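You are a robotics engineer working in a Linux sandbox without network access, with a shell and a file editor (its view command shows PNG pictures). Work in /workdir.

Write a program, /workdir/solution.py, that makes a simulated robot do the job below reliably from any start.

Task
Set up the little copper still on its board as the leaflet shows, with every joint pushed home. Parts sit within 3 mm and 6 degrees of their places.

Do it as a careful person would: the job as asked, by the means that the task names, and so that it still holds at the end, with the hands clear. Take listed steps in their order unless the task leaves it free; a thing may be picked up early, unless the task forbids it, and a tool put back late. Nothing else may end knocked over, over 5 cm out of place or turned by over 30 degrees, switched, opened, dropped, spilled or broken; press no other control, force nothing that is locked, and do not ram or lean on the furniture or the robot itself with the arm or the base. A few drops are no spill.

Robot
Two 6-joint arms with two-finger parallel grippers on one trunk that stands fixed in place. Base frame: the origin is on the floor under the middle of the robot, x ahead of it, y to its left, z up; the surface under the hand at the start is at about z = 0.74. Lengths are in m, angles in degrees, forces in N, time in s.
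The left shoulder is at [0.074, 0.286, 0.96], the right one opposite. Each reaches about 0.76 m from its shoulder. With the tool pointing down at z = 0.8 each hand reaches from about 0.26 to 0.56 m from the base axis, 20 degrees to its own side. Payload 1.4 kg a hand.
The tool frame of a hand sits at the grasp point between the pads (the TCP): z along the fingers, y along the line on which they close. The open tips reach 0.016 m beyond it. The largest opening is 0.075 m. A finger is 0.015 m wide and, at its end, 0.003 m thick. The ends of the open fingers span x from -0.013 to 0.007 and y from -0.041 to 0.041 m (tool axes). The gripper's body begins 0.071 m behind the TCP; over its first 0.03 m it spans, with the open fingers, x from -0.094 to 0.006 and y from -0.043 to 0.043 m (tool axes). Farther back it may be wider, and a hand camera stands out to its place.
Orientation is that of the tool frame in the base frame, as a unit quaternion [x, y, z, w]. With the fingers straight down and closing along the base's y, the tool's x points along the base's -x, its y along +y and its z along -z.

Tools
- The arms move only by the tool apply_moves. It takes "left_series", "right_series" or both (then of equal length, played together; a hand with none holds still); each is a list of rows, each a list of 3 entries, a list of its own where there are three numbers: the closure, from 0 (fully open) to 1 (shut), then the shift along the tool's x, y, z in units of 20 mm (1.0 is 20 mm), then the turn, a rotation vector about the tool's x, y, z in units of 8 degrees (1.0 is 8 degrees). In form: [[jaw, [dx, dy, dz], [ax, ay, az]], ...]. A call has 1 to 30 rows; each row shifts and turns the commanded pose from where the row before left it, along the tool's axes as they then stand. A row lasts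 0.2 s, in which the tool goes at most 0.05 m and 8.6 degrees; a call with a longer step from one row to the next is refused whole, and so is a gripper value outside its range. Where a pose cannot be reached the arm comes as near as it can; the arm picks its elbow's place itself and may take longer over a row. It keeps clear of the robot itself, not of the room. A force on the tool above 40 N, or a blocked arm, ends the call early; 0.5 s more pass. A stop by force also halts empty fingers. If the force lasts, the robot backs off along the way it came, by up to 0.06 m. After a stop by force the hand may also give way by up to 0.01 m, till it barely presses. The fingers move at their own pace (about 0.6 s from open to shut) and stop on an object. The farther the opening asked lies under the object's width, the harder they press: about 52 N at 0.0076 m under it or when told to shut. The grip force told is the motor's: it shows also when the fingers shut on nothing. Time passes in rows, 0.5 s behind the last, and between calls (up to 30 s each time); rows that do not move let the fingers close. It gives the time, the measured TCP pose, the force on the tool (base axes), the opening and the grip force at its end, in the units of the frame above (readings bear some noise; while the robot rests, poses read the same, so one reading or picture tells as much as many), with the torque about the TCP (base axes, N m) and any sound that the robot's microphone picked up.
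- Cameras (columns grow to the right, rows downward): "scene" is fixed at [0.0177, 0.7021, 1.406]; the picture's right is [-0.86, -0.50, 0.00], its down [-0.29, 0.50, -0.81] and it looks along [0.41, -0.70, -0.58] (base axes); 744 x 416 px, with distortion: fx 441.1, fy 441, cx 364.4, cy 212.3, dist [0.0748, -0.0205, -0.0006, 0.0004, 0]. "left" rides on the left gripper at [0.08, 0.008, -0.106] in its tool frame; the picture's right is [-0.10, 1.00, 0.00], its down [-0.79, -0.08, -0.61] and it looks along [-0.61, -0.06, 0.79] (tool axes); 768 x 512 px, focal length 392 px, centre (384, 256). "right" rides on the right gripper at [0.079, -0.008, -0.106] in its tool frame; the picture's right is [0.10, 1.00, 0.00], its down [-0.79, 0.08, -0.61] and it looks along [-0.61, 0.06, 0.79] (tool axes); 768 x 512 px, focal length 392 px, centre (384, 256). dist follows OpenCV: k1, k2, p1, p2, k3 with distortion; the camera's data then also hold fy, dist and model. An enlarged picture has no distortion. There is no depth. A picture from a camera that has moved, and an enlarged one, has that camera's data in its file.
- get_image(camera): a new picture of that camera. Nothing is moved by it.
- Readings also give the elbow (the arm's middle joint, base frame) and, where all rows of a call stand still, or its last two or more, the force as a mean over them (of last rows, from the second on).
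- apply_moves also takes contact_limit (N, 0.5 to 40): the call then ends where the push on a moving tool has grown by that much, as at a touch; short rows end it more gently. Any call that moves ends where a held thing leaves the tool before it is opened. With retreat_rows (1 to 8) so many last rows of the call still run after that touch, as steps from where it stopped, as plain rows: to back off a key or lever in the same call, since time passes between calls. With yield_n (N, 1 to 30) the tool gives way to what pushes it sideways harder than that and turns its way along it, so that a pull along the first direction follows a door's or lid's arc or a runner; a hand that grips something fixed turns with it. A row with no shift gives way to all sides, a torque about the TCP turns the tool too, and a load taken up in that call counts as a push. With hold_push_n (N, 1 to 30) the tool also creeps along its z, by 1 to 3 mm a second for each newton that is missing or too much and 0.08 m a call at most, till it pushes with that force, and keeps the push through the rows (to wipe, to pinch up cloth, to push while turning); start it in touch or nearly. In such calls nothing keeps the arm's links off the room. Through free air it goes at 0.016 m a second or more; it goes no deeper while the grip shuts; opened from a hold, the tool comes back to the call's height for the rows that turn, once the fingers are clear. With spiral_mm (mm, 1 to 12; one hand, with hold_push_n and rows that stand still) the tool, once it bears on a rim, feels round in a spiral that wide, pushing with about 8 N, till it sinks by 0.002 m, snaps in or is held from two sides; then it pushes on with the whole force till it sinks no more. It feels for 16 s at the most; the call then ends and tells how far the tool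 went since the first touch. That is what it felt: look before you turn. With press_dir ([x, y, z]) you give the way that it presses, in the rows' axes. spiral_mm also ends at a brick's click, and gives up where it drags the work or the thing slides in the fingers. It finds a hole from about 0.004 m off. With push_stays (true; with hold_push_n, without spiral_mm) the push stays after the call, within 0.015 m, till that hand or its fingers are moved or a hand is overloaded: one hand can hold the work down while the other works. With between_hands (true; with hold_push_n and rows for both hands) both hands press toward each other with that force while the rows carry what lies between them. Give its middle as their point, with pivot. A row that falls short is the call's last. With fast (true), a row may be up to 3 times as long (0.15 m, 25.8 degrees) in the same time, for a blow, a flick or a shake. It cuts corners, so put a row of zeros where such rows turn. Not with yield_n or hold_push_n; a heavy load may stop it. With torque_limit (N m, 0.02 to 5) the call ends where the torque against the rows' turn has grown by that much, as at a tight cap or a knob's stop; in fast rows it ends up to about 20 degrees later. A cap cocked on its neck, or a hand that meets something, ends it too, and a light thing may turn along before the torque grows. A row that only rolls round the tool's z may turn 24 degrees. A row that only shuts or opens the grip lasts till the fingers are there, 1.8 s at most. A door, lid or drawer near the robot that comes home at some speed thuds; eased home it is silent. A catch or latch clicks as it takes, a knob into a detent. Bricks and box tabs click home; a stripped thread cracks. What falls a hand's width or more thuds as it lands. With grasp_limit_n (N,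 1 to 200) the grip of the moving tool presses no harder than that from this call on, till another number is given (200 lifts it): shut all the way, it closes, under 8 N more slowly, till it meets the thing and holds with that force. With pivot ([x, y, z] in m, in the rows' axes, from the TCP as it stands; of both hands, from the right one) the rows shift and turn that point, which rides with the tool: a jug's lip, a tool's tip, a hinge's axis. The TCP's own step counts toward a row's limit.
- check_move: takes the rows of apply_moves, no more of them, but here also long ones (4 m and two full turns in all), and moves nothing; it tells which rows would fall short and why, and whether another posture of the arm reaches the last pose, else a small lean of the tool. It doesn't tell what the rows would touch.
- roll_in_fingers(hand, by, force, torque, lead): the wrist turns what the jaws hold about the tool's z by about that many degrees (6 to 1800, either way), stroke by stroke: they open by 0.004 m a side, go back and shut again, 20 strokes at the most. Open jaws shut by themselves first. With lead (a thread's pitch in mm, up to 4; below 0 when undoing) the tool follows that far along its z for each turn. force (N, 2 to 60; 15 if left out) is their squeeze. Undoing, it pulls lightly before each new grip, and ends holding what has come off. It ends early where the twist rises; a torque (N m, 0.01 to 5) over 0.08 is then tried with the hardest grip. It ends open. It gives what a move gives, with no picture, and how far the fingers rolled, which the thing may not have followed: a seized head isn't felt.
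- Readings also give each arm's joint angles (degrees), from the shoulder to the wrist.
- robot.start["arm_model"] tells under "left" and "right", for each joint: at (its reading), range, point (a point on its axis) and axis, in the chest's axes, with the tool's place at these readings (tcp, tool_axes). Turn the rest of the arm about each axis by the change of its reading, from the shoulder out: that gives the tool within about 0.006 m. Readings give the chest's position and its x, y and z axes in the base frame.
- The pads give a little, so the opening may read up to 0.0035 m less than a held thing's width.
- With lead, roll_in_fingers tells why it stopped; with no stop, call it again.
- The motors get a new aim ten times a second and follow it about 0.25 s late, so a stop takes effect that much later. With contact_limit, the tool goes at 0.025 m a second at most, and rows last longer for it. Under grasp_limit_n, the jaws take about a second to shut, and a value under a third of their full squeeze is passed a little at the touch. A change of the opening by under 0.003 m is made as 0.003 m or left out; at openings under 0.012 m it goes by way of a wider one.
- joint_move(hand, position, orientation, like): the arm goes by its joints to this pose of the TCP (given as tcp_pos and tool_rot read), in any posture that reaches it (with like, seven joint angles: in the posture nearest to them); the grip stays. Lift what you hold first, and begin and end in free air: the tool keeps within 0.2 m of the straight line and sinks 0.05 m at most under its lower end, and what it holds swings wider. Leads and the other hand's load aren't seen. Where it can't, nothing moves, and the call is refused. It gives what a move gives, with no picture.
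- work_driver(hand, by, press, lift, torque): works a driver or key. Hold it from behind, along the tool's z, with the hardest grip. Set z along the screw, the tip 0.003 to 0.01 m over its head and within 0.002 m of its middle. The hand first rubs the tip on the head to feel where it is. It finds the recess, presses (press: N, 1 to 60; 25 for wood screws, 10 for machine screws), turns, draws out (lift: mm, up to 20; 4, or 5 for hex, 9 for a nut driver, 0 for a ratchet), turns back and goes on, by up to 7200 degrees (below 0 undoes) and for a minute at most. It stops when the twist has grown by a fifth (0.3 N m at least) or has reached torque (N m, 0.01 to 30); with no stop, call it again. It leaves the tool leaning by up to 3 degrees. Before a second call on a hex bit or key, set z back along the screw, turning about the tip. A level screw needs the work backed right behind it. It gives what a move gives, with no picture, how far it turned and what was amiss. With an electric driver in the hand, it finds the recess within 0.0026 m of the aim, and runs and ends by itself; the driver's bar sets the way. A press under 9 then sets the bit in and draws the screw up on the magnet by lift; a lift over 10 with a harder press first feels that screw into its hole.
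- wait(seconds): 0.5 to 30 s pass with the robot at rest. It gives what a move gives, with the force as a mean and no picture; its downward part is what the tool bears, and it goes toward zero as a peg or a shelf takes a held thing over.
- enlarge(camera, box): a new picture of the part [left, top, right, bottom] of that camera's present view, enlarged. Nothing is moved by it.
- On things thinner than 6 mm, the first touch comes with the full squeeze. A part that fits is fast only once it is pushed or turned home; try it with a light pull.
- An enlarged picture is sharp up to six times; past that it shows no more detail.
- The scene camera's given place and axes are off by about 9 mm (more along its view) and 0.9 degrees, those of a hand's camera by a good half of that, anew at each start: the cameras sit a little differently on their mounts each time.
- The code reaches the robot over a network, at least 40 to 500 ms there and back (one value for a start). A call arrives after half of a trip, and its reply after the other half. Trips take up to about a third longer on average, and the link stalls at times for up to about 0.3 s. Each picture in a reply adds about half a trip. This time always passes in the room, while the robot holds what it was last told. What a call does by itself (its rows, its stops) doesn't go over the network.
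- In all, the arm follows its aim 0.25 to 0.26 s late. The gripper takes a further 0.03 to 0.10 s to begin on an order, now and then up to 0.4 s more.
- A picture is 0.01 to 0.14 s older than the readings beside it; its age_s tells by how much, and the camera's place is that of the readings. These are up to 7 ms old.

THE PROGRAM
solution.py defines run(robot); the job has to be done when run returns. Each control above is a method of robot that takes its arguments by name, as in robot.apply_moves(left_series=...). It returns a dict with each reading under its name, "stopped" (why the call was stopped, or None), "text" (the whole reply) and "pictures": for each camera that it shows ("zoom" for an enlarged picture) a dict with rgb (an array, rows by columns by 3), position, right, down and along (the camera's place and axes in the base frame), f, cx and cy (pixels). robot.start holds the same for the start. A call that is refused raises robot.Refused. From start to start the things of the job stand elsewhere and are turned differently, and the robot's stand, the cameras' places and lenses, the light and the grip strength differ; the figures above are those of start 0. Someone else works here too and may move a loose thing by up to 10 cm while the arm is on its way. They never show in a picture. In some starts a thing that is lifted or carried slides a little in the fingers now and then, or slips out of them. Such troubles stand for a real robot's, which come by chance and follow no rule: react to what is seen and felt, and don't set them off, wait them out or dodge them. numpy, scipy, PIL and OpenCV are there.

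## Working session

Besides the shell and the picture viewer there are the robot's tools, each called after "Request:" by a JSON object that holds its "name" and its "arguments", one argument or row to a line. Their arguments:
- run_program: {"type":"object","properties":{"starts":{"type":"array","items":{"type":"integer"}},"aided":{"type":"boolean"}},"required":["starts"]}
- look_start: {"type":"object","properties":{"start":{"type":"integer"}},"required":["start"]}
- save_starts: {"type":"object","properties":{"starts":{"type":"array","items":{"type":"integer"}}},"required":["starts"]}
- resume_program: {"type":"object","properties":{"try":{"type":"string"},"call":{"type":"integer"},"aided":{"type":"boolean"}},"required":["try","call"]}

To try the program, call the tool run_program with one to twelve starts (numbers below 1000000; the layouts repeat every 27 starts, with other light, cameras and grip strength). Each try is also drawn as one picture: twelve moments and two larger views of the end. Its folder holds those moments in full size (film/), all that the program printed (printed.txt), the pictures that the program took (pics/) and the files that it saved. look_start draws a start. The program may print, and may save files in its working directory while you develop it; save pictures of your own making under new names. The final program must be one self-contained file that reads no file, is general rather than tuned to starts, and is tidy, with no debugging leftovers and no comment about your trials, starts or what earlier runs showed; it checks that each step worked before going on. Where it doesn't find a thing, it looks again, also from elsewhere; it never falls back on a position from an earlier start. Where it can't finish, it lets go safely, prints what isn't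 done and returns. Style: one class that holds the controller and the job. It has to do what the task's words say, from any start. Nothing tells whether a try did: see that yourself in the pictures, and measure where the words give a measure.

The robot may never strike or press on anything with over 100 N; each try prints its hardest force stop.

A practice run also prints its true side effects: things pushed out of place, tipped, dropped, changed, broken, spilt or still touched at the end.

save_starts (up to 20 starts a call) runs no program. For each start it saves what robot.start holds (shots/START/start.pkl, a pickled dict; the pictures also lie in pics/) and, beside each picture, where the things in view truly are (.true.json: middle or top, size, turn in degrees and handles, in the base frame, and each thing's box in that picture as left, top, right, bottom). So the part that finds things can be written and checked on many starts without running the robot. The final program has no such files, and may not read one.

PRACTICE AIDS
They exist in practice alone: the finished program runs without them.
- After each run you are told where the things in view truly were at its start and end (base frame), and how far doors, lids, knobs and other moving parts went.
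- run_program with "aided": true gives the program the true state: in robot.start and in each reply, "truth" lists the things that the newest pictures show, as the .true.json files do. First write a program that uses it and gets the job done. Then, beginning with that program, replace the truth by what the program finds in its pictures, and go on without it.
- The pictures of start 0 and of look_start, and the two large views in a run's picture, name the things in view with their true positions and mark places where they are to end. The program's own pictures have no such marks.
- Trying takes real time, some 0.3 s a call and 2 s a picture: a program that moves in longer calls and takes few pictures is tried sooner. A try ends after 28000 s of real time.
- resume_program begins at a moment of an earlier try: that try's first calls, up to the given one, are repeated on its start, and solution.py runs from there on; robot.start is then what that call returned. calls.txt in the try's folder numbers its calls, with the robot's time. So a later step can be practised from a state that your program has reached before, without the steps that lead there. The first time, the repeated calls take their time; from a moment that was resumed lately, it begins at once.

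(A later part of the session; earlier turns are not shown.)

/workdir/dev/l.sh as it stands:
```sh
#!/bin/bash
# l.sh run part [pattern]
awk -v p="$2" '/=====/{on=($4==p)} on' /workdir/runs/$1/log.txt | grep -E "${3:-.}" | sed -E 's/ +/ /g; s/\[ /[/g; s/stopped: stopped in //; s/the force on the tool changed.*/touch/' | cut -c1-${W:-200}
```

```bash
cd /workdir; W=260 dev/l.sh 015_start2 neck "call|plan|TROUBLE" | head -30; echo ----; W=260 dev/l.sh 015_start11 neck "call|plan|TROUBLE" | head -24; echo; W=260 dev/l.sh 015_start7 neck "call|plan|TROUBLE|released" | head
```

```text
[779 1048s] ===== neck (resume at call 779)
[779 1048s] plan neck right hand cost 7.27 grasp [46. 0. 38.96] w 12 pad [-6. 0. 0.] tilt 40 q [-8. 28. 127. -13. 106. 20.] -> [66. 27. 108. -2. 112. -1.] goal [0.36 0.16 0.84] lean 17
[793 1091s] plan neck right hand cost 6.21 grasp [46. 0. 38.96] w 12 pad [-6.23 -0.11 -0.13] tilt 40 q [-8. 21. 125. -5. 106. 20.] -> [51. 25. 115. 5. 87. 5.] goal [0.34 0.08 0.78] lean 9
[811 1127s] plan neck left seat cost 2.11 grasp [-22. 0. 49.37] w 12 pad [-5.03 -0.57 -0.98] tilt 47 q [12. 56. 79. 74. 51. 52.] -> [61. 48. 58. 70. 129. -94.] goal [0.43 -0.04 0.9 ] lean 0
[812 1134s] call apply_moves {} stopped: | left hand out of reach, approached as far as the arm can: row 30 (row 30: the arm would meet the other arm; short by 0.012 m and 5.0 degrees)
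[813 1135s] call apply_moves {} stopped: | left hand out of reach, approached as far as the arm can: row 1 (row 1: the arm would meet the other arm; short by 0.015 m and 7.0 degrees)
[814 1136s] call apply_moves {} stopped: | left hand out of reach, approached as far as the arm can: row 4 (row 4: the arm would meet the other arm; short by 0.005 m and 3.0 degrees)
[815 1138s] call apply_moves {} stopped: | left hand out of reach, approached as far as the arm can: row 2 (row 2: the arm would meet the other arm; short by 0.005 m and 3.0 degrees)
[816 1138s] call apply_moves {} stopped: | left hand out of reach, approached as far as the arm can: row 2 (row 2: the arm would meet the other arm; short by 0.004 m and 3.0 degrees)
[816 1138s] TROUBLE advance the left hand did not get to its place
[817 1140s] call apply_moves {} stopped: | right hand out of reach, approached as far as the arm can: row 3 (row 3: the arm would meet the other arm; short by 0.005 m and 0.0 degrees)
[818 1142s] plan neck left seat cost 3.90 grasp [-22. 0. 49.37] w 12 pad [-5.03 -0.57 -0.98] tilt 25 q [51. 42. 39. 90. 114. -65.] -> [61. 48. 58. 70. 129. -94.] goal [0.43 -0.04 0.9 ] lean 0
[819 1144s] call apply_moves {} stopped: | left hand out of reach, approached as far as the arm can: row 4 (row 4: the arm would meet the other arm; short by 0.012 m and 5.0 degrees)
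[820 1144s] call apply_moves {} stopped: | left hand out of reach, approached as far as the arm can: row 2 (row 2: the arm would meet the other arm; short by 0.006 m and 3.0 degrees)
[821 1146s] call apply_moves {} stopped: | left hand out of reach, approached as far as the arm can: row 2 (row 2: the arm would meet the other arm; short by 0.006 m and 3.0 degrees)
[822 1146s] call apply_moves {} stopped: | left hand out of reach, approached as far as the arm can: row 2 (row 2: the arm would meet the other arm; short by 0.007 m and 3.0 degrees)
[822 1146s] TROUBLE advance the left hand did not get to its place
[823 1148s] call apply_moves {} stopped: | right hand out of reach, approached as far as the arm can: row 7 (row 7: the arm would meet the other arm; short by 0.007 m and 0.0 degrees)
[823 1148s] TROUBLE park no free way for the right hand
[824 1151s] call apply_moves {} stopped: | left hand out of reach, approached as far as the arm can: row 3 (row 3: joint 4 at its end (1 is at the shoulder); short by 0.008 m and 0.0 degrees)
[824 1151s] plan neck left seat cost 5.89 grasp [-22. 0. 49.37] w 12 pad [-5.03 -0.57 -0.98] tilt 29 q [54. 45. 37. 91. 118. -73.] -> [61. 48. 58. 70. 129. -94.] goal [0.43 -0.04 0.9 ] lean 0
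[824 1151s] TROUBLE advance no free way for the left hand
[826 1155s] call apply_moves {} stopped: | left hand out of reach, approached as far as the arm can: row 2 (row 2: joint 4 at its end (1 is at the shoulder); short by 0.006 m and 0.0 degrees)
[826 1155s] plan neck left seat cost 7.89 grasp [-22. 0. 49.37] w 12 pad [-5.03 -0.57 -0.98] tilt 28 q [54. 45. 36. 92. 118. -73.] -> [61. 48. 58. 70. 129. -94.] goal [0.43 -0.04 0.9 ] lean 0
[826 1155s] TROUBLE advance no free way for the left hand
[827 1157s] TROUBLE park no free way for the right hand
[828 1159s] call apply_moves {} stopped: | left hand out of reach, approached as far as the arm can: row 1 (row 1: the arm would meet the other arm; short by 0.003 m and 0.0 degrees)
[828 1159s] plan neck left seat cost 9.89 grasp [-22. 0. 49.37] w 12 pad [-5.03 -0.57 -0.98] tilt 29 q [54. 45. 37. 92. 118. -73.] -> [61. 48. 58. 70. 129. -94.] goal [0.43 -0.04 0.9 ] lean 0
[828 1159s] TROUBLE advance no free way for the left hand
[828 1159s] TROUBLE park no free way for the right hand
----
[568 822s] ===== neck (resume at call 568)
[568 822s] plan neck right hand cost 9.11 grasp [0. 0. 46.] w 12 pad [-3. -0. 6.] tilt 18 q [-7. 52. 73. 49. 107. -16.] -> [29. 23. 77. 62. 88. 87.] goal [0.45 -0.03 0.94] lean 34
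[581 862s] plan neck right hand cost 8.23 grasp [0. 0. 46.] w 12 pad [-1.16 -0.01 5.88] tilt 18 q [-7. 49. 70. 55. 107. -18.] -> [29. 3. 110. 65. 89. 101.] goal [0.31 -0.11 0.89] lean 19
[584 872s] TROUBLE advance no free way for the left hand
[584 872s] plan neck right hand cost 8.32 grasp [0. 0. 46.] w 12 pad [-1.65 -0.03 5.61] tilt 1 q [29. 3. 110. 65. 90. 100.] -> [29. 7. 93. 69. 97. 104.] goal [0.38 -0.11 0.95] lean 29
[587 880s] TROUBLE advance no free way for the left hand
[587 880s] plan neck right hand cost 8.32 grasp [0. 0. 46.] w 12 pad [-1.54 -0.11 5.8 ] tilt 11 q [29. 7. 93. 69. 97. 104.] -> [7. 27. 72. 61. 80. 81.] goal [0.54 -0.16 0.95] lean 38
[591 888s] TROUBLE advance no free way for the left hand
[591 888s] plan neck right hand cost 8.48 grasp [0. 0. 46.] w 12 pad [-1.73 -0.04 5.86] tilt 20 q [7. 28. 71. 61. 80. 81.] -> [35. 40. 53. 59. 84. 95.] goal [0.49 0.09 0.96] lean 44
[594 897s] TROUBLE advance no free way for the left hand
[594 897s] plan neck right hand cost 8.34 grasp [0. 0. 46.] w 12 pad [-1.98 -0.08 5.81] tilt 27 q [36. 40. 54. 59. 84. 94.] -> [29. -3. 120. 59. 91. 109.] goal [0.3 -0.13 0.87] lean 21
[597 905s] TROUBLE advance no free way for the left hand
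[597 905s] plan neck right hand cost 8.45 grasp [0. 0. 46.] w 12 pad [-1.87 -0.07 5.72] tilt 4 q [29. -3. 120. 57. 91. 109.] -> [44. 30. 84. 37. 83. 98.] goal [0.41 0.13 0.9 ] lean 46
[601 916s] TROUBLE advance no free way for the left hand
[601 916s] plan neck right hand cost 8.39 grasp [0. 0. 46.] w 12 pad [-1.94 -0.09 5.66] tilt 29 q [44. 30. 84. 37. 83. 98.] -> [35. 34. 69. 53. 84. 94.] goal [0.47 0.07 0.92] lean 40
[605 924s] TROUBLE advance no free way for the left hand
[605 924s] plan neck right hand cost 8.29 grasp [0. 0. 46.] w 12 pad [-2.01 -0.08 5.62] tilt 23 q [35. 34. 69. 53. 84. 94.] -> [9. -14. 117. 59. 85. 97.] goal [0.36 -0.19 0.95] lean 34
[608 932s] TROUBLE advance no free way for the left hand
[608 932s] plan neck right hand cost 8.25 grasp [0. 0. 46.] w 12 pad [-1.97 -0.08 5.86] tilt 17 q [10. -14. 117. 59. 85. 97.] -> [31. 30. 68. 58. 102. 103.] goal [0.52 -0.02 0.95] lean 44
[611 939s] TROUBLE advance no free way for the left hand
[611 939s] plan neck right hand cost 8.17 grasp [0. 0. 46.] w 12 pad [-1.86 -0.07 5.88] tilt 25 q [31. 30. 68. 58. 101. 103.] -> [8. 24. 79. 71. 87. 70.] goal [0.45 -0.19 0.91] lean 23
[614 947s] TROUBLE advance no free way for the left hand
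[614 947s] plan neck right hand cost 8.40 grasp [0. 0. 46.] w 12 pad [-1.88 -0.05 5.92] tilt 5 q [8. 24. 79. 71. 87. 71.] -> [9. 18. 87. 52. 89. 94.] goal [0.52 -0.18 0.93] lean 39
[618 955s] TROUBLE advance no free way for the left hand

[667 921s] ===== neck (resume at call 667)
[667 921s] plan neck right seat cost 0.40 grasp [0. 0. 46.] w 12 pad [-6. 0. 0.] tilt 10 q [-20. 12. 137. 20. 88. -11.] -> [43. 24. 82. 65. 83. -43.] goal [0.35 -0.04 0.9 ] lean 0
[681 959s] plan neck right seat cost 0.46 grasp [0. 0. 46.] w 12 pad [-4.93 0.15 -0.42] tilt 10 q [-19. 6. 134. 29. 87. -11.] -> [43. 26. 80. 67. 83. -43.] goal [0.35 -0.04 0.9 ] lean 0
[728 1008s] released off [1.03 -0.56 0.27] [-0.05 -0.7 -0.59] TRUE(728) neck rel [0.91 1.08] z [156. 229.] tilt 0 yaw -95.0 est [0.62 1.47] lean 0.7
```

```bash
cd /workdir; W=230 dev/l.sh 015_start8 worm "call|plan|TROUBLE|line up|touch|seen|pressed|REFOUND|gripped|pads" | head -60
```

```text
[583 761s] ===== worm (resume at call 583)
[583 761s] plan worm right seat cost 1.95 grasp [0. 0. 75.] w 21 pad [-3. 0. 9.] tilt 35 q [-35. 33. 117. 64. 91. -2.] -> [77. 33. 89. 55. 125. -92.] goal [0.28 0.07 0.83] lean 0
[595 788s] gripped worm width 20.4 of 21.0 [-0.96 -0.1 -0.04 2.68 7.88 4.02]
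[597 790s] on the pads [-3. 0. 9.] -> [-3.52 -0.05 9.08]
[597 790s] plan worm right seat cost 1.84 grasp [0. 0. 75.] w 21 pad [-3.52 -0.05 9.08] tilt 34 q [-35. 28. 115. 69. 90. -2.] -> [77. 33. 89. 55. 125. -92.] goal [0.28 0.07 0.83] lean 0
[609 814s] line up worm h 88 miss [-1.12 -1.15 -1.24] [0.39 0.44 -0.08]
[616 818s] line up worm h 88 miss [0.49 0.66 -0.53] [-0.41 0.21 -0.07]
[627 831s] line up worm h 14 miss [-0.39 -0.43 0.58] [0.02 0.11 0.06]
[631 838s] touch off [1.39 0.07 -0.32] [-0.01 0.1 -0.06] [0.4 -0.4 -0.8]
[632 839s] pressed [-3.15 1.24 5.32] [0.4 -0.3 5. ]
[641 848s] pressed [-6.3 0.11 10.7 ] [3.3 -1.6 14.3]
[650 857s] pressed [-2.77 0.07 3.57] [0. 0. 3.7]
[656 859s] seen off [9.05 -1.96 -0.17] [-0.73 -2.16 0.13]
[664 866s] line up worm h 14 miss [-1.3 1.25 0.45] [0.03 -0.02 0.17]
[671 870s] line up worm h 14 miss [-0.28 -1.42 -1.27] [-0.23 -0.09 -0.22]
[675 877s] touch off [6.73 -0.72 7.84] [-0.26 -2.31 -0.11] [-1.1 -1.3 4.5]
[676 879s] pressed [0.16 0.55 -1.27] [0.9 -0.4 1.1]
[685 888s] pressed [-5.23 0.04 9.28] [2.9 -1.3 13.3]
[694 897s] pressed [-1.17 -2.32 2.11] [-0.4 -0.2 3.6]
[700 899s] seen off [11.37 -1.67 -0.44] [-1.23 -7.05 0.78]
[707 904s] line up worm h 14 miss [0.89 0.18 0.1 ] [0.12 0.2 0.14]
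[711 912s] call apply_moves {'contact_limit': 8} row 8 (right hand): touch
[712 913s] call apply_moves {'contact_limit': 8} row 6 (right hand): touch
[713 915s] touch off [7.38 -1.09 -0.46] [-0.22 -1.77 0. ] [2.5 0.7 0.5]
[714 917s] pressed [-0.65 1.35 4.57] [0.9 -0.4 4.5]
[723 925s] pressed [-4.16 -0.64 10.7 ] [1.7 -1. 12.7]
[732 934s] pressed [-0.16 -0.06 2.57] [-0.1 -0.1 3.5]
[738 936s] seen off [7.94 -1.04 -0.6 ] [-0.03 -2.64 -0.03]
[738 936s] TROUBLE advance the worm does not go into its place
[739 940s] plan worm right seat cost 2.05 grasp [0. 0. 75.] w 21 pad [-2.32 0.02 8.77] tilt 36 q [78. 29. 77. 71. 126. -92.] -> [41. 32. 91. 54. 55. 92.] goal [0.27 0.07 0.83] lean 0
[750 958s] line up worm h 88 miss [-3.78 6.07 0.67] [4.85 3.71 0. ]
[757 964s] line up worm h 88 miss [0.36 -0.1 0.8 ] [-0.02 0.14 0.11]
[768 976s] line up worm h 14 miss [-0.12 0.18 -0.63] [0.15 0.25 0.26]
[772 982s] touch off [-0.64 1.38 -0.63] [0.1 0.12 0.23] [-0.5 1. 0.4]
[773 984s] pressed [0.64 -3.85 4.88] [-0.9 1.1 5.5]
[782 993s] pressed [2.29 -5.36 9.37] [-1.4 2.6 14.7]
[791 1002s] pressed [2.97 -3.01 3.92] [-0.5 0.5 4. ]
[797 1004s] seen off [-1.83 1.03 1.09] [-2.63 -1.89 -0.58]
```

```bash
cd /workdir; W=250 dev/l.sh 015_start8 worm "LATCH (before|after)|look|released|TROUBLE" | sed -n 1,40p
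```

```text
[588 779s] look 64 ['right'] pipe:207/0.99 bloc:183/0.92 neck:137/0.74 worm:326/0.89
[591 782s] look 65 ['right'] pipe:148/1.00 bloc:107/0.94 neck:65/0.69 worm:368/0.85
[597 790s] look 66 ['right'] pipe:180/1.00 bloc:91/0.93 neck:104/0.66 worm:303/0.84
[609 814s] look 67 ['left', 'right'] boar:1044/0.89 stan:139/0.80 ther:191/0.79 pipe:916/0.95 furn:691/0.51 bloc:346/0.79 tub:2107/0.86 dome:127/0.34 boil:2099/0.74 neck:839/0.83 worm:1384/0.84
[616 818s] look 68 ['left', 'right'] boar:1071/0.73 stan:142/0.64 ther:191/0.74 pipe:906/0.95 furn:702/0.53 bloc:344/0.80 tub:2366/0.78 dome:126/0.40 boil:2025/0.75 neck:860/0.81 worm:1382/0.84
[627 831s] look 69 ['left', 'right'] boar:1015/0.79 stan:154/0.81 ther:236/0.72 pipe:728/0.94 furn:1061/0.60 tub:2662/0.83 dome:126/0.38 boil:1104/0.72 neck:397/0.84 worm:745/0.86
[635 841s] LATCH before pull 0 [-1.4 -2.7 -2.3] TRUE(635) worm rel [62.81 -0.89] z [87. 170.] tilt 1 yaw 121.0 est [61.8 -1.29] lean 0.7 TRUE(635) tub rel [63.79 -0.67] z [74. 151.] tilt 0 yaw -34.0 est [63.91 -0.84] lean 0.2
[639 845s] LATCH after pull 0 [0.03 -0.63 -2.16] TRUE(639) worm rel [62.81 -0.89] z [94. 176.] tilt 1 yaw 120.0 est [61.56 -1.19] lean 0.8 TRUE(639) tub rel [63.79 -0.67] z [74. 151.] tilt 0 yaw -34.0 est [63.91 -0.84] lean 0.2
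[644 850s] LATCH before pull 16 [-1.8 -1.6 -1.3] TRUE(644) worm rel [60.64 -0.37] z [85. 171.] tilt 3 yaw 122.0 est [56.68 -1.29] lean 3.2 TRUE(644) tub rel [63.79 -0.67] z [74. 151.] tilt 0 yaw -34.0 est [63.91 -0.84] lean 0.2
[648 854s] LATCH after pull 16 [-0.29 -0.7 -2.28] TRUE(648) worm rel [60.64 -0.37] z [91. 176.] tilt 4 yaw 122.0 est [56.6 -1.2] lean 3.1 TRUE(648) tub rel [63.79 -0.67] z [74. 151.] tilt 0 yaw -34.0 est [63.91 -0.84] lean 0.2
[656 859s] look 70 ['left', 'right'] boar:1011/0.80 stan:154/0.78 ther:240/0.66 pipe:500/0.90 furn:1027/0.61 tub:2368/0.79 dome:126/0.37 boil:1005/0.69 neck:235/0.82 worm:752/0.74
[664 866s] look 71 ['left', 'right'] boar:1006/0.80 stan:163/0.66 ther:263/0.74 pipe:749/0.94 furn:1065/0.57 tub:2655/0.85 dome:117/0.33 boil:1061/0.71 neck:404/0.86 worm:757/0.71
[671 870s] look 72 ['left', 'right'] boar:1017/0.81 stan:162/0.64 ther:261/0.71 pipe:741/0.95 furn:1032/0.58 tub:2638/0.84 dome:117/0.36 boil:1055/0.72 neck:419/0.86 worm:760/0.72
[679 881s] LATCH before pull 0 [-0.4 -3.3 -2. ] TRUE(679) worm rel [63.79 -0.67] z [88. 173.] tilt 3 yaw 121.0 est [59.32 -1.58] lean 2.8 TRUE(679) tub rel [64.76 -0.44] z [74. 151.] tilt 0 yaw -34.0 est [65.21 -0.6 ] lean 0.3
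[683 884s] LATCH after pull 0 [0.2 0. -2.22] TRUE(683) worm rel [63.79 -0.67] z [94. 179.] tilt 3 yaw 121.0 est [59.91 -1.87] lean 2.8 TRUE(683) tub rel [64.76 -0.44] z [74. 151.] tilt 0 yaw -34.0 est [65.21 -0.6 ] lean 0.3
[688 890s] LATCH before pull 16 [-0.2 -0.3 -2.6] TRUE(688) worm rel [61.84 -1.12] z [86. 170.] tilt 2 yaw 123.0 est [55.7 -1.37] lean 6.2 TRUE(688) tub rel [63.79 -0.67] z [74. 151.] tilt 0 yaw -34.0 est [65.21 -0.6 ] lean 0.3
[692 894s] LATCH after pull 16 [0.25 1.23 -2.05] TRUE(692) worm rel [61.84 -1.12] z [91. 175.] tilt 2 yaw 123.0 est [56.37 -1.74] lean 6.2 TRUE(692) tub rel [63.79 -0.67] z [74. 151.] tilt 0 yaw -34.0 est [65.21 -0.6 ] lean 0.3
[700 899s] look 73 ['left', 'right'] boar:844/0.84 stan:145/0.84 ther:189/0.71 pipe:582/0.94 furn:1047/0.64 tub:2292/0.80 dome:117/0.38 boil:1037/0.70 neck:235/0.77 worm:828/0.74
[707 904s] look 74 ['left', 'right'] boar:1019/0.81 stan:154/0.89 ther:245/0.77 pipe:770/0.94 furn:1049/0.57 tub:2687/0.84 dome:119/0.40 boil:1002/0.74 neck:406/0.79 worm:755/0.69
[717 918s] LATCH before pull 0 [1.2 -1.7 -1.4] TRUE(717) worm rel [61.84 -1.12] z [85. 172.] tilt 5 yaw 122.0 est [59.08 -1.69] lean 2.5 TRUE(717) tub rel [64.76 -0.44] z [74. 151.] tilt 0 yaw -34.0 est [65.13 -0.93] lean 0.3
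[721 922s] LATCH after pull 0 [1.34 -0.29 -3.21] TRUE(721) worm rel [63.79 -0.67] z [88. 176.] tilt 5 yaw 122.0 est [60.49 -2.04] lean 2.0 TRUE(721) tub rel [66.93 -0.97] z [74. 152.] tilt 1 yaw -34.0 est [65.13 -0.93] lean 0.3
[726 927s] LATCH before pull 16 [1.6 4.8 0.4] TRUE(726) worm rel [62.81 -0.89] z [85. 171.] tilt 4 yaw 122.0 est [58.33 -1.42] lean 3.6 TRUE(726) tub rel [64.98 -1.42] z [74. 151.] tilt 0 yaw -34.0 est [65.13 -0.93] lean 0.3
[730 931s] LATCH after pull 16 [0.75 1.63 -3.14] TRUE(730) worm rel [62.81 -0.89] z [88. 175.] tilt 5 yaw 122.0 est [59.33 -1.36] lean 2.9 TRUE(730) tub rel [65.73 -0.22] z [74. 151.] tilt 0 yaw -34.0 est [65.13 -0.93] lean 0.3
[738 936s] look 75 ['left', 'right'] boar:1036/0.79 stan:146/0.89 ther:289/0.69 pipe:500/0.93 furn:995/0.58 tub:2316/0.80 dome:126/0.38 boil:924/0.66 neck:235/0.80 worm:776/0.74
[738 936s] TROUBLE advance the worm does not go into its place
[750 958s] look 76 ['left', 'right'] boar:816/0.94 stan:141/0.87 pipe:640/0.90 furn:73/0.65 bloc:303/0.81 siev:193/0.67 tub:2396/0.89 boil:1079/0.77 neck:430/0.65 worm:1962/0.77
[757 964s] look 77 ['left', 'right'] boar:386/0.90 stan:116/0.92 pipe:581/0.92 furn:109/0.41 bloc:300/0.83 siev:266/0.78 tub:1853/0.88 boil:1019/0.78 neck:433/0.69 worm:1976/0.79
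[768 976s] look 78 ['left', 'right'] boar:235/0.95 stan:112/0.67 pipe:700/0.94 furn:205/0.66 bloc:181/0.83 tub:2688/0.84 boil:838/0.72 neck:98/0.69 worm:1417/0.77
[776 986s] LATCH before pull 0 [-2.5 -2.9 -0.5] TRUE(776) worm rel [66.18 -2.17] z [86. 169.] tilt 1 yaw -97.0 est [67.64 -3.04] lean 1.4 TRUE(776) tub rel [65.96 -1.19] z [74. 151.] tilt 0 yaw -34.0 est [65.2 -0.77] lean 0.2
[780 990s] LATCH after pull 0 [0.42 -0.15 -2.81] TRUE(780) worm rel [65.96 -1.19] z [91. 174.] tilt 1 yaw -97.0 est [67.94 -2.84] lean 1.4 TRUE(780) tub rel [65.96 -1.19] z [74. 151.] tilt 0 yaw -34.0 est [65.2 -0.77] lean 0.2
[785 995s] LATCH before pull 16 [1.5 -1. 0.3] TRUE(785) worm rel [67.61 -3.89] z [86. 170.] tilt 3 yaw -97.0 est [72.45 -6.9 ] lean 6.3 TRUE(785) tub rel [66.18 -2.17] z [74. 152.] tilt 1 yaw -34.0 est [65.2 -0.77] lean 0.2
[789 998s] LATCH after pull 16 [0.64 -0.86 -3.01] TRUE(789) worm rel [68.36 -2.69] z [88. 174.] tilt 3 yaw -97.0 est [72.55 -6.29] lean 5.8 TRUE(789) tub rel [65.96 -1.19] z [74. 151.] tilt 0 yaw -34.0 est [65.2 -0.77] lean 0.2
[797 1004s] look 79 ['left', 'right'] boar:60/0.90 stan:145/0.83 pipe:141/0.95 furn:199/0.69 bloc:88/0.71 tub:2717/0.83 boil:724/0.72 worm:1522/0.76
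[803 1009s] look 80 ['left', 'right'] stan:163/0.85 pipe:705/0.92 furn:205/0.71 bloc:88/0.72 siev:178/0.59 tub:2273/0.78 boil:665/0.69 neck:228/0.85 worm:2163/0.56
[803 1009s] released off [0.34 -0.23 -0.48] [0.05 0.16 -0. ] TRUE(803) worm rel [65.73 -0.22] z [86. 168.] tilt 0 yaw -97.0 est [64.54 -0.56] lean 0.2
```

```bash
cd /workdir; grep -nE "=====|TROUBLE|released|REFOUND|stopped: [a-z]| plan " runs/015_start8/log.txt | awk -F: '$1>0' | sed -n '/===== worm/,$p' | sed -E 's/ +/ /g; s/\[ /[/g' | cut -c1-210 | head -50
```

```text
379:[583 761s] ===== worm (resume at call 583)
380:[583 761s] plan worm right seat cost 1.95 grasp [0. 0. 75.] w 21 pad [-3. 0. 9.] tilt 35 q [-35. 33. 117. 64. 91. -2.] -> [77. 33. 89. 55. 125. -92.] goal [0.28 0.07 0.83] lean 0
390:[597 790s] plan worm right seat cost 1.84 grasp [0. 0. 75.] w 21 pad [-3.52 -0.05 9.08] tilt 34 q [-35. 28. 115. 69. 90. -2.] -> [77. 33. 89. 55. 125. -92.] goal [0.28 0.07 0.83] lean 0
459:[711 912s] call apply_moves {'contact_limit': 8} stopped: stopped in row 8 (right hand): the force on the tool changed by as much as was asked; the commanded pose now l | 
460:[712 913s] call apply_moves {'contact_limit': 8} stopped: stopped in row 6 (right hand): the force on the tool changed by as much as was asked; the commanded pose now l | 
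480:[738 936s] TROUBLE advance the worm does not go into its place
481:[739 940s] plan worm right seat cost 2.05 grasp [0. 0. 75.] w 21 pad [-2.32 0.02 8.77] tilt 36 q [78. 29. 77. 71. 126. -92.] -> [41. 32. 91. 54. 55. 92.] goal [0.27 0.07 0.83] lean 0
522:[803 1009s] released off [0.34 -0.23 -0.48] [0.05 0.16 -0. ] TRUE(803) worm rel [65.73 -0.22] z [86. 168.] tilt 0 yaw -97.0 est [64.54 -0.56] lean 0.2
523:[803 1009s] ===== sieve (resume at call 803)
524:[803 1009s] plan sieve left seat cost 0.51 grasp [0. 0. 25.] w 14 pad [-3. 0. 6.] tilt 10 q [-17. 43. 93. 33. 90. 2.] -> [37. 36. 74. 58. 89. -2.] goal [0.4 0.04 0.86] lean 0
534:[820 1040s] plan sieve left seat cost 0.47 grasp [0. 0. 25.] w 14 pad [-1.41 -0.15 7. ] tilt 10 q [-17. 40. 89. 40. 89. 2.] -> [37. 37. 74. 58. 89. -2.] goal [0.4 0.04 0.86] lean 0
598:[915 1134s] released off [0.62 -0.04 0.23] [0.13 0.06 0.01] TRUE(915) sieve rel [-66.93 0.97] z [121. 153.] tilt 0 yaw -107.0 est [-67.1 0.22] lean 0.1
599:[915 1134s] ===== dome (resume at call 915)
600:[915 1134s] plan dome right seat cost 1.28 grasp [0. 0. 55.] w 21 pad [-3. 0. 12.] tilt 20 q [25. 56. 61. 41. 91. 3.] -> [44. 38. 64. 57. 91. 3.] goal [0.4 0.04 0.87] lean 0
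610:[933 1164s] plan dome right seat cost 1.02 grasp [0. 0. 55.] w 21 pad [-4.45 0.03 12.61] tilt 20 q [25. 52. 60. 46. 91. 3.] -> [45. 37. 65. 57. 91. 4.] goal [0.4 0.04 0.87] lean 0
644:[990 1222s] released off [-0.01 0.86 0.03] [0.17 -0.14 0.23] TRUE(990) dome rel [-65.73 0.22] z [128. 189.] tilt 0 yaw -172.0 est [-66.68 -0.48] lean 0.2
645:[990 1222s] ===== neck (resume at call 990)
646:[990 1222s] plan neck right seat cost 0.80 grasp [0. 0. 46.] w 12 pad [-6. 0. 0.] tilt 30 q [1. 27. 119. 3. 81. -16.] -> [57. 33. 70. 65. 118. 68.] goal [0.34 0.06 0.9 ] lean 0
656:[1007 1261s] plan neck right seat cost 0.85 grasp [0. 0. 46.] w 12 pad [-5.46 -0.01 -1.43] tilt 29 q [1. 22. 118. 10. 81. -15.] -> [57. 33. 70. 65. 118. 68.] goal [0.34 0.06 0.9 ] lean 0
661:[1017 1277s] TROUBLE advance the worm is not where it was
669:[1024 1293s] TROUBLE put_down the right hand did not get to its place
733:[1099 1451s] TROUBLE advance the worm is nowhere to be seen
792:[1161 1590s] TROUBLE advance the worm is nowhere to be seen
851:[1224 1735s] TROUBLE advance the worm is nowhere to be seen
910:[1289 1883s] TROUBLE advance the worm is nowhere to be seen
977:[1365 2126s] TROUBLE advance the worm is nowhere to be seen
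1027:[1442 2304s] REFOUND board [338.71 54.79 739.47] lean 0 TRUE(1442) board rel [0. 0.] z [0. 28.] tilt 0 yaw 167.0 est [-0. -0.] lean 0.0
1043:[1465 2363s] REFOUND neck [414.79 -421.73 746.79] lean 91 TRUE(1465) neck rel [-186.6 479.31] z [-1. 14.] tilt 90 yaw 180.0 est [-191.22 481.59] lean 90.8
1044:[1465 2363s] plan worm left seat cost 0.92 grasp [0. 0. 75.] w 21 pad [-3. 0. 9.] tilt 5 q [46. 16. 101. 57. 89. -5.] -> [46. 15. 102. 56. 89. -4.] goal [0.28 0.07 0.83] lean 0
1055:[1477 2392s] plan worm left seat cost 0.71 grasp [0. 0. 75.] w 21 pad [-1.81 -0.06 8.3 ] tilt 5 q [46. 13. 84. 76. 89. -4.] -> [47. 15. 102. 56. 89. -4.] goal [0.28 0.07 0.83] lean 0
1092:[1531 2452s] released off [0.41 -0.83 -0.2 ] [-0.32 -0.18 -0.04] TRUE(1531) worm rel [65.73 -0.22] z [86. 168.] tilt 0 yaw -97.0 est [65.62 -0.7 ] lean 0.4
1093:[1531 2452s] plan neck right hand cost 10.12 grasp [0. 0. 46.] w 12 pad [-3. -0.07 12. ] tilt 1 q [-25. 48. 87. 42. 88. -17.] -> [7. 39. 63. 70. 85. 50.] goal [0.51 -0.16 0.92] lean 98
1103:[1549 2482s] plan neck right hand cost 8.82 grasp [0. 0. 46.] w 12 pad [-2.57 -0.82 12.75] tilt 4 q [-25. 42. 90. 43. 88. -17.] -> [12. -7. 108. 63. 89. 92.] goal [0.39 -0.17 1. ] lean 106
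1115:[1567 2514s] plan neck left seat cost 2.33 grasp [46. 0. 38.96] w 12 pad [-5.65 -0.53 -0.63] tilt 85 q [73. 32. 115. -51. 134. -86.] -> [48. -20. 145. 2. 103. 33.] goal [0.34 0.05 0.9 ] lean 0
1116:[1567 2514s] TROUBLE advance no free way for the left hand
1117:[1567 2514s] plan neck left seat cost 4.33 grasp [46. 0. 38.96] w 12 pad [-5.65 -0.53 -0.63] tilt 85 q [73. 32. 115. -51. 134. -86.] -> [48. -20. 145. 2. 103. 33.] goal [0.34 0.05 0.9 ] lean 0
1118:[1567 2514s] TROUBLE advance no free way for the left hand
1119:[1568 2521s] plan neck left seat cost 6.33 grasp [46. 0. 38.96] w 12 pad [-5.65 -0.53 -0.63] tilt 85 q [73. 32. 115. -52. 134. -86.] -> [48. -20. 145. 2. 103. 33.] goal [0.34 0.05 0.9 ] lean 0
1143:[1608 2578s] call apply_moves {'contact_limit': 8} stopped: stopped in row 8 (left hand): the force on the tool changed by as much as was asked; the commanded pose now li | 
1144:[1609 2580s] call apply_moves {'contact_limit': 8} stopped: stopped in row 6 (left hand): the force on the tool changed by as much as was asked; the commanded pose now li | 
1145:[1610 2582s] call apply_moves {'contact_limit': 8} stopped: stopped in row 7 (left hand): the force on the tool changed by as much as was asked; the commanded pose now li | 
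1152:[1617 2585s] TROUBLE advance the dome is not where it was
1153:[1619 2594s] TROUBLE put_down no free way for the left hand
1158:[1623 2606s] TROUBLE put_down the left hand did not get to its place
1163:[1626 2614s] call apply_moves {'contact_limit': 12} stopped: stopped in row 7 (left hand): the force on the tool passed its limit at 45 N (the readings are from after the | 
1164:[1627 2615s] call apply_moves {} stopped: stopped in row 3 (left hand): the force on the tool passed its limit at 50 N (the readings are from after the | 
1165:[1628 2616s] call apply_moves {} stopped: stopped in row 3 (left hand): the force on the tool passed its limit at 56 N (the readings are from after the | left hand out of reach, approached as far as the ar
1167:[1629 2617s] TROUBLE put_down the left hand did not get to its place
1172:[1633 2623s] TROUBLE put_down the left hand did not get to its place
1178:[1639 2639s] TROUBLE put_down the left hand did not get to its place
```

```bash
cd /workdir; sed -n '656,735p' runs/015_start8/log.txt | sed -E 's/ +/ /g; s/\[ /[/g' | grep -v surprise | cut -c1-230 | head -50
```

```text
[1007 1261s] plan neck right seat cost 0.85 grasp [0. 0. 46.] w 12 pad [-5.46 -0.01 -1.43] tilt 29 q [1. 22. 118. 10. 81. -15.] -> [57. 33. 70. 65. 118. 68.] goal [0.34 0.06 0.9 ] lean 0
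[1017 1277s] look 101 ['left', 'right'] boar:156/0.96 stan:75/0.77 pipe:1455/0.96 furn:251/0.63 bloc:87/0.73 tub:899/0.56 dome:1725/0.73 boil:845/0.82 neck:2278/0.69 worm:810/0.25
[1017 1277s] grip change [-0.36 -0.11 0.52] [0.17 -0.25 -0.04] sd [0.22 0.22 0.18] [0.25 0.13 0.12] TRUE(1017) neck rel [-1.95 -0.45] z [191. 265.] tilt 1 yaw 167.0 est [-2.79 -1. ] lean 0.5
[1017 1277s] TROUBLE advance the worm is not where it was
[1020 1290s] look 102 ['right'] boar:285/0.89 ther:293/0.46 pipe:275/0.99 furn:74/0.87 neck:317/0.92
[1020 1290s] grip change [-0.21 -0.02 0.61] [0.05 -0.48 0.03] sd [0.51 0.27 0.4 ] [0.29 0.46 0.19] TRUE(1020) neck rel [-18.39 257.46] z [35. 109.] tilt 0 yaw 167.0 est [-20.51 257.66] lean 0.8
[1021 1291s] call apply_moves {'contact_limit': 12} stopped: | right hand out of reach, approached as far as the arm can: row 3 (row 3: the arm would meet the robot's body; short by 0.006 m and 0.0 degrees)
[1022 1292s] call apply_moves {} stopped: | right hand out of reach, approached as far as the arm can: row 2 (row 2: the arm would meet the robot's body; short by 0.006 m and 0.0 degrees)
[1023 1293s] call apply_moves {} stopped: | right hand out of reach, approached as far as the arm can: row 1 (row 1: the arm would meet the robot's body; short by 0.003 m and 0.0 degrees)
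[1024 1293s] call apply_moves {} stopped: | right hand out of reach, approached as far as the arm can: row 1 (row 1: the arm would meet the robot's body; short by 0.003 m and 0.0 degrees)
[1024 1293s] TROUBLE put_down the right hand did not get to its place
[1027 1299s] look 103 ['right'] pipe:379/0.98 neck:321/0.88
[1027 1299s] grip change [-0.28 -0. 0.37] [0.05 -0.25 -0.03] sd [0.53 0.29 0.42] [0.32 0.47 0.19] TRUE(1027) neck rel [-187.88 462.59] z [35. 109.] tilt 0 yaw 167.0 est [-192.31 463.19] lean 0.7
[1035 1309s] look 104 ['right'] pipe:371/0.95 neck:599/0.02
[1040 1320s] look 105 ['left'] boar:724/0.83 stan:401/0.75 pipe:157/0.94 furn:188/0.56 bloc:98/0.76 tub:711/0.69 dome:352/0.40 boil:134/0.85
[1043 1324s] look 106 ['left'] boar:371/0.94 stan:252/0.87 ther:136/0.64 pipe:382/0.96 furn:46/0.24 tub:1056/0.68 dome:37/0.49 boil:147/0.86
[1046 1328s] look 107 ['left'] boar:786/0.65 stan:250/0.94 ther:141/0.65 pipe:331/0.95 furn:418/0.44 bloc:130/0.89 tub:1414/0.75 dome:145/0.51 boil:240/0.91
[1046 1328s] on seat worm len 652 0.66@-0.3 0.65@0.3 0.27@10.3 0.32@12.5 [-0.07 -1.26 -0.27 -0.44 -0.05 -0.02]
[1046 1328s] finds 0.66(1) 0.34(83) 0.31(32) 0.31(31) 0.29(88) 0.28(32) 0.28(5) 0.28(88) 0.26(32) 0.25(31) 0.24(31) 0.20(35)
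[1050 1337s] look 108 ['left'] 
[1055 1341s] look 109 ['left'] boar:211/0.99 pipe:111/0.84
[1059 1345s] look 110 ['left'] furn:58/0.70 dome:372/0.69 boil:173/0.82
[1059 1345s] examined worm 0.26/3567 picture 111 [634.19 122.82 751.94] lean 90 [0.27 0.07 0.87] 0
[1059 1345s] finds 0.26(90) 0.24(89) 0.22(73) 0.20(48) 0.20(47) 0.20(48) 0.20(48) 0.19(88) 0.19(48) 0.18(70) 0.15(15) 0.14(30)
[1062 1355s] look 112 ['left'] boar:1005/0.90 stan:492/0.81 ther:103/0.65 pipe:119/0.94 furn:447/0.48 bloc:102/0.60 cup:26/0.73 tub:1280/0.69 dome:359/0.63 boil:270/0.83
[1062 1355s] on seat worm len 983 0.66@-0.3 0.66@-0.0 0.14@5.2 0.31@13.5 [-0.28 -0.61 -0.03 -0.46 0.24 -0.02]
[1062 1355s] finds 0.66(1) 0.48(1) 0.25(32) 0.23(143) 0.22(141) 0.22(33) 0.22(42) 0.21(140) 0.21(40) 0.20(144) 0.19(83) 0.19(83)
[1065 1366s] look 113 ['left'] boar:308/0.86 stan:366/0.73 ther:163/0.69 pipe:311/0.97 furn:48/0.25 bloc:127/0.84 tub:1362/0.75 dome:767/0.79 boil:168/0.80
[1065 1366s] on seat worm len 1313 0.69@-0.1 0.69@0.1 0.22@2.8 0.29@13.8 [-0.58 -0.63 0.12 -0.43 0.67 -0.01]
[1065 1366s] finds 0.69(1) 0.55(1) 0.25(32) 0.23(143) 0.22(141) 0.22(33) 0.22(42) 0.21(140) 0.21(40) 0.20(144) 0.19(83) 0.19(83)
[1069 1378s] look 114 ['left'] boar:1064/0.84 stan:441/0.77 ther:43/0.41 furn:347/0.56 bloc:84/0.79 cup:26/0.17 tub:890/0.75 dome:328/0.52 boil:129/0.83
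[1069 1378s] on seat worm len 1314 0.68@0.2 0.69@0.4 0.47@1.7 0.29@14.1 [-0.65 -0.2 0.42 -0.29 0.53 -0.01]
[1069 1378s] finds 0.69(1) 0.55(1) 0.29(74) 0.29(73) 0.29(42) 0.25(41) 0.25(41) 0.24(42) 0.22(138) 0.21(14) 0.20(84) 0.19(42)
[1072 1388s] look 115 ['left'] boar:665/0.92 stan:314/0.85 ther:126/0.64 pipe:126/0.89 furn:189/0.25 tub:1254/0.78 dome:596/0.59 boil:225/0.91
[1075 1392s] look 116 ['left'] boar:567/0.80 stan:189/0.78 ther:154/0.70 pipe:412/0.94 furn:227/0.25 bloc:79/0.87 tub:1395/0.79 dome:628/0.60 boil:273/0.84
[1075 1392s] on seat worm len 1504 0.69@0.3 0.69@0.5 0.31@3.9 0.27@14.3 [-0.41 -0.09 0.47 -0.07 0.31 -0.02]
[1075 1392s] finds 0.69(0) 0.53(1) 0.33(43) 0.30(41) 0.23(42) 0.22(138) 0.21(96) 0.20(82) 0.20(81) 0.20(85) 0.17(17) 0.17(0)
[1078 1403s] look 117 ['left'] boar:796/0.70 stan:184/0.83 ther:191/0.74 pipe:383/0.98 furn:496/0.40 tub:1360/0.76 dome:125/0.48 boil:275/0.76
[1081 1408s] look 118 ['left'] boar:621/0.47 stan:469/0.56 ther:21/0.45 pipe:218/0.96 furn:174/0.38 bloc:152/0.90 cup:21/0.46 tub:974/0.68 dome:434/0.59 boil:160/0.58
[1081 1408s] on seat worm len 1584 0.68@0.4 0.68@0.6 0.30@3.6 0.24@13.7 [-0.36 0.02 0.61 0.09 0.1 -0.01]
[1081 1408s] finds 0.68(0) 0.45(2) 0.33(43) 0.30(41) 0.23(42) 0.22(138) 0.21(96) 0.20(82) 0.20(85) 0.20(81) 0.17(17) 0.17(0)
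[1084 1418s] look 119 ['left'] boar:590/0.44 stan:327/0.47 ther:52/0.42 pipe:198/0.95 furn:82/0.51 bloc:110/0.52 tub:763/0.63 dome:300/0.43 boil:138/0.52
[1087 1422s] look 120 ['left'] boar:662/0.78 stan:388/0.85 ther:58/0.75 pipe:344/0.96 furn:157/0.59 tub:1111/0.73 dome:460/0.47 boil:162/0.90
[1087 1422s] on seat worm len 1585 0.68@0.1 0.68@0.2 0.30@3.2 0.27@14.3 [0.22 0.01 0.25 0.19 0.36 -0.01]
[1087 1422s] finds 0.68(0) 0.40(2) 0.33(43) 0.30(41) 0.23(42) 0.22(138) 0.21(82) 0.20(96) 0.20(81) 0.19(85) 0.17(17) 0.17(0)
[1090 1433s] look 121 ['left'] boar:828/0.87 stan:363/0.75 ther:88/0.75 pipe:175/0.97 furn:328/0.34 bloc:103/0.82 tub:1007/0.76 dome:206/0.66 boil:158/0.91
[1093 1437s] look 122 ['left'] boar:863/0.85 stan:540/0.80 pipe:106/0.91 furn:365/0.59 bloc:96/0.74 cup:21/0.65 tub:980/0.69 dome:487/0.53 boil:199/0.84
[1093 1437s] on seat worm len 1586 0.68@0.2 0.68@0.4 0.45@2.1 0.27@14.5 [0.12 0.43 0.41 0.17 0.34 -0.01]
[1093 1437s] finds 0.68(0) 0.46(2) 0.32(42) 0.22(37) 0.21(140) 0.21(40) 0.21(82) 0.21(96) 0.20(82) 0.20(82) 0.18(35) 0.17(0)
[1096 1447s] look 123 ['left'] boar:321/0.94 stan:138/0.98 ther:142/0.67 pipe:398/0.95 furn:94/0.38 tub:1342/0.75 dome:66/0.59 boil:174/0.94
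```

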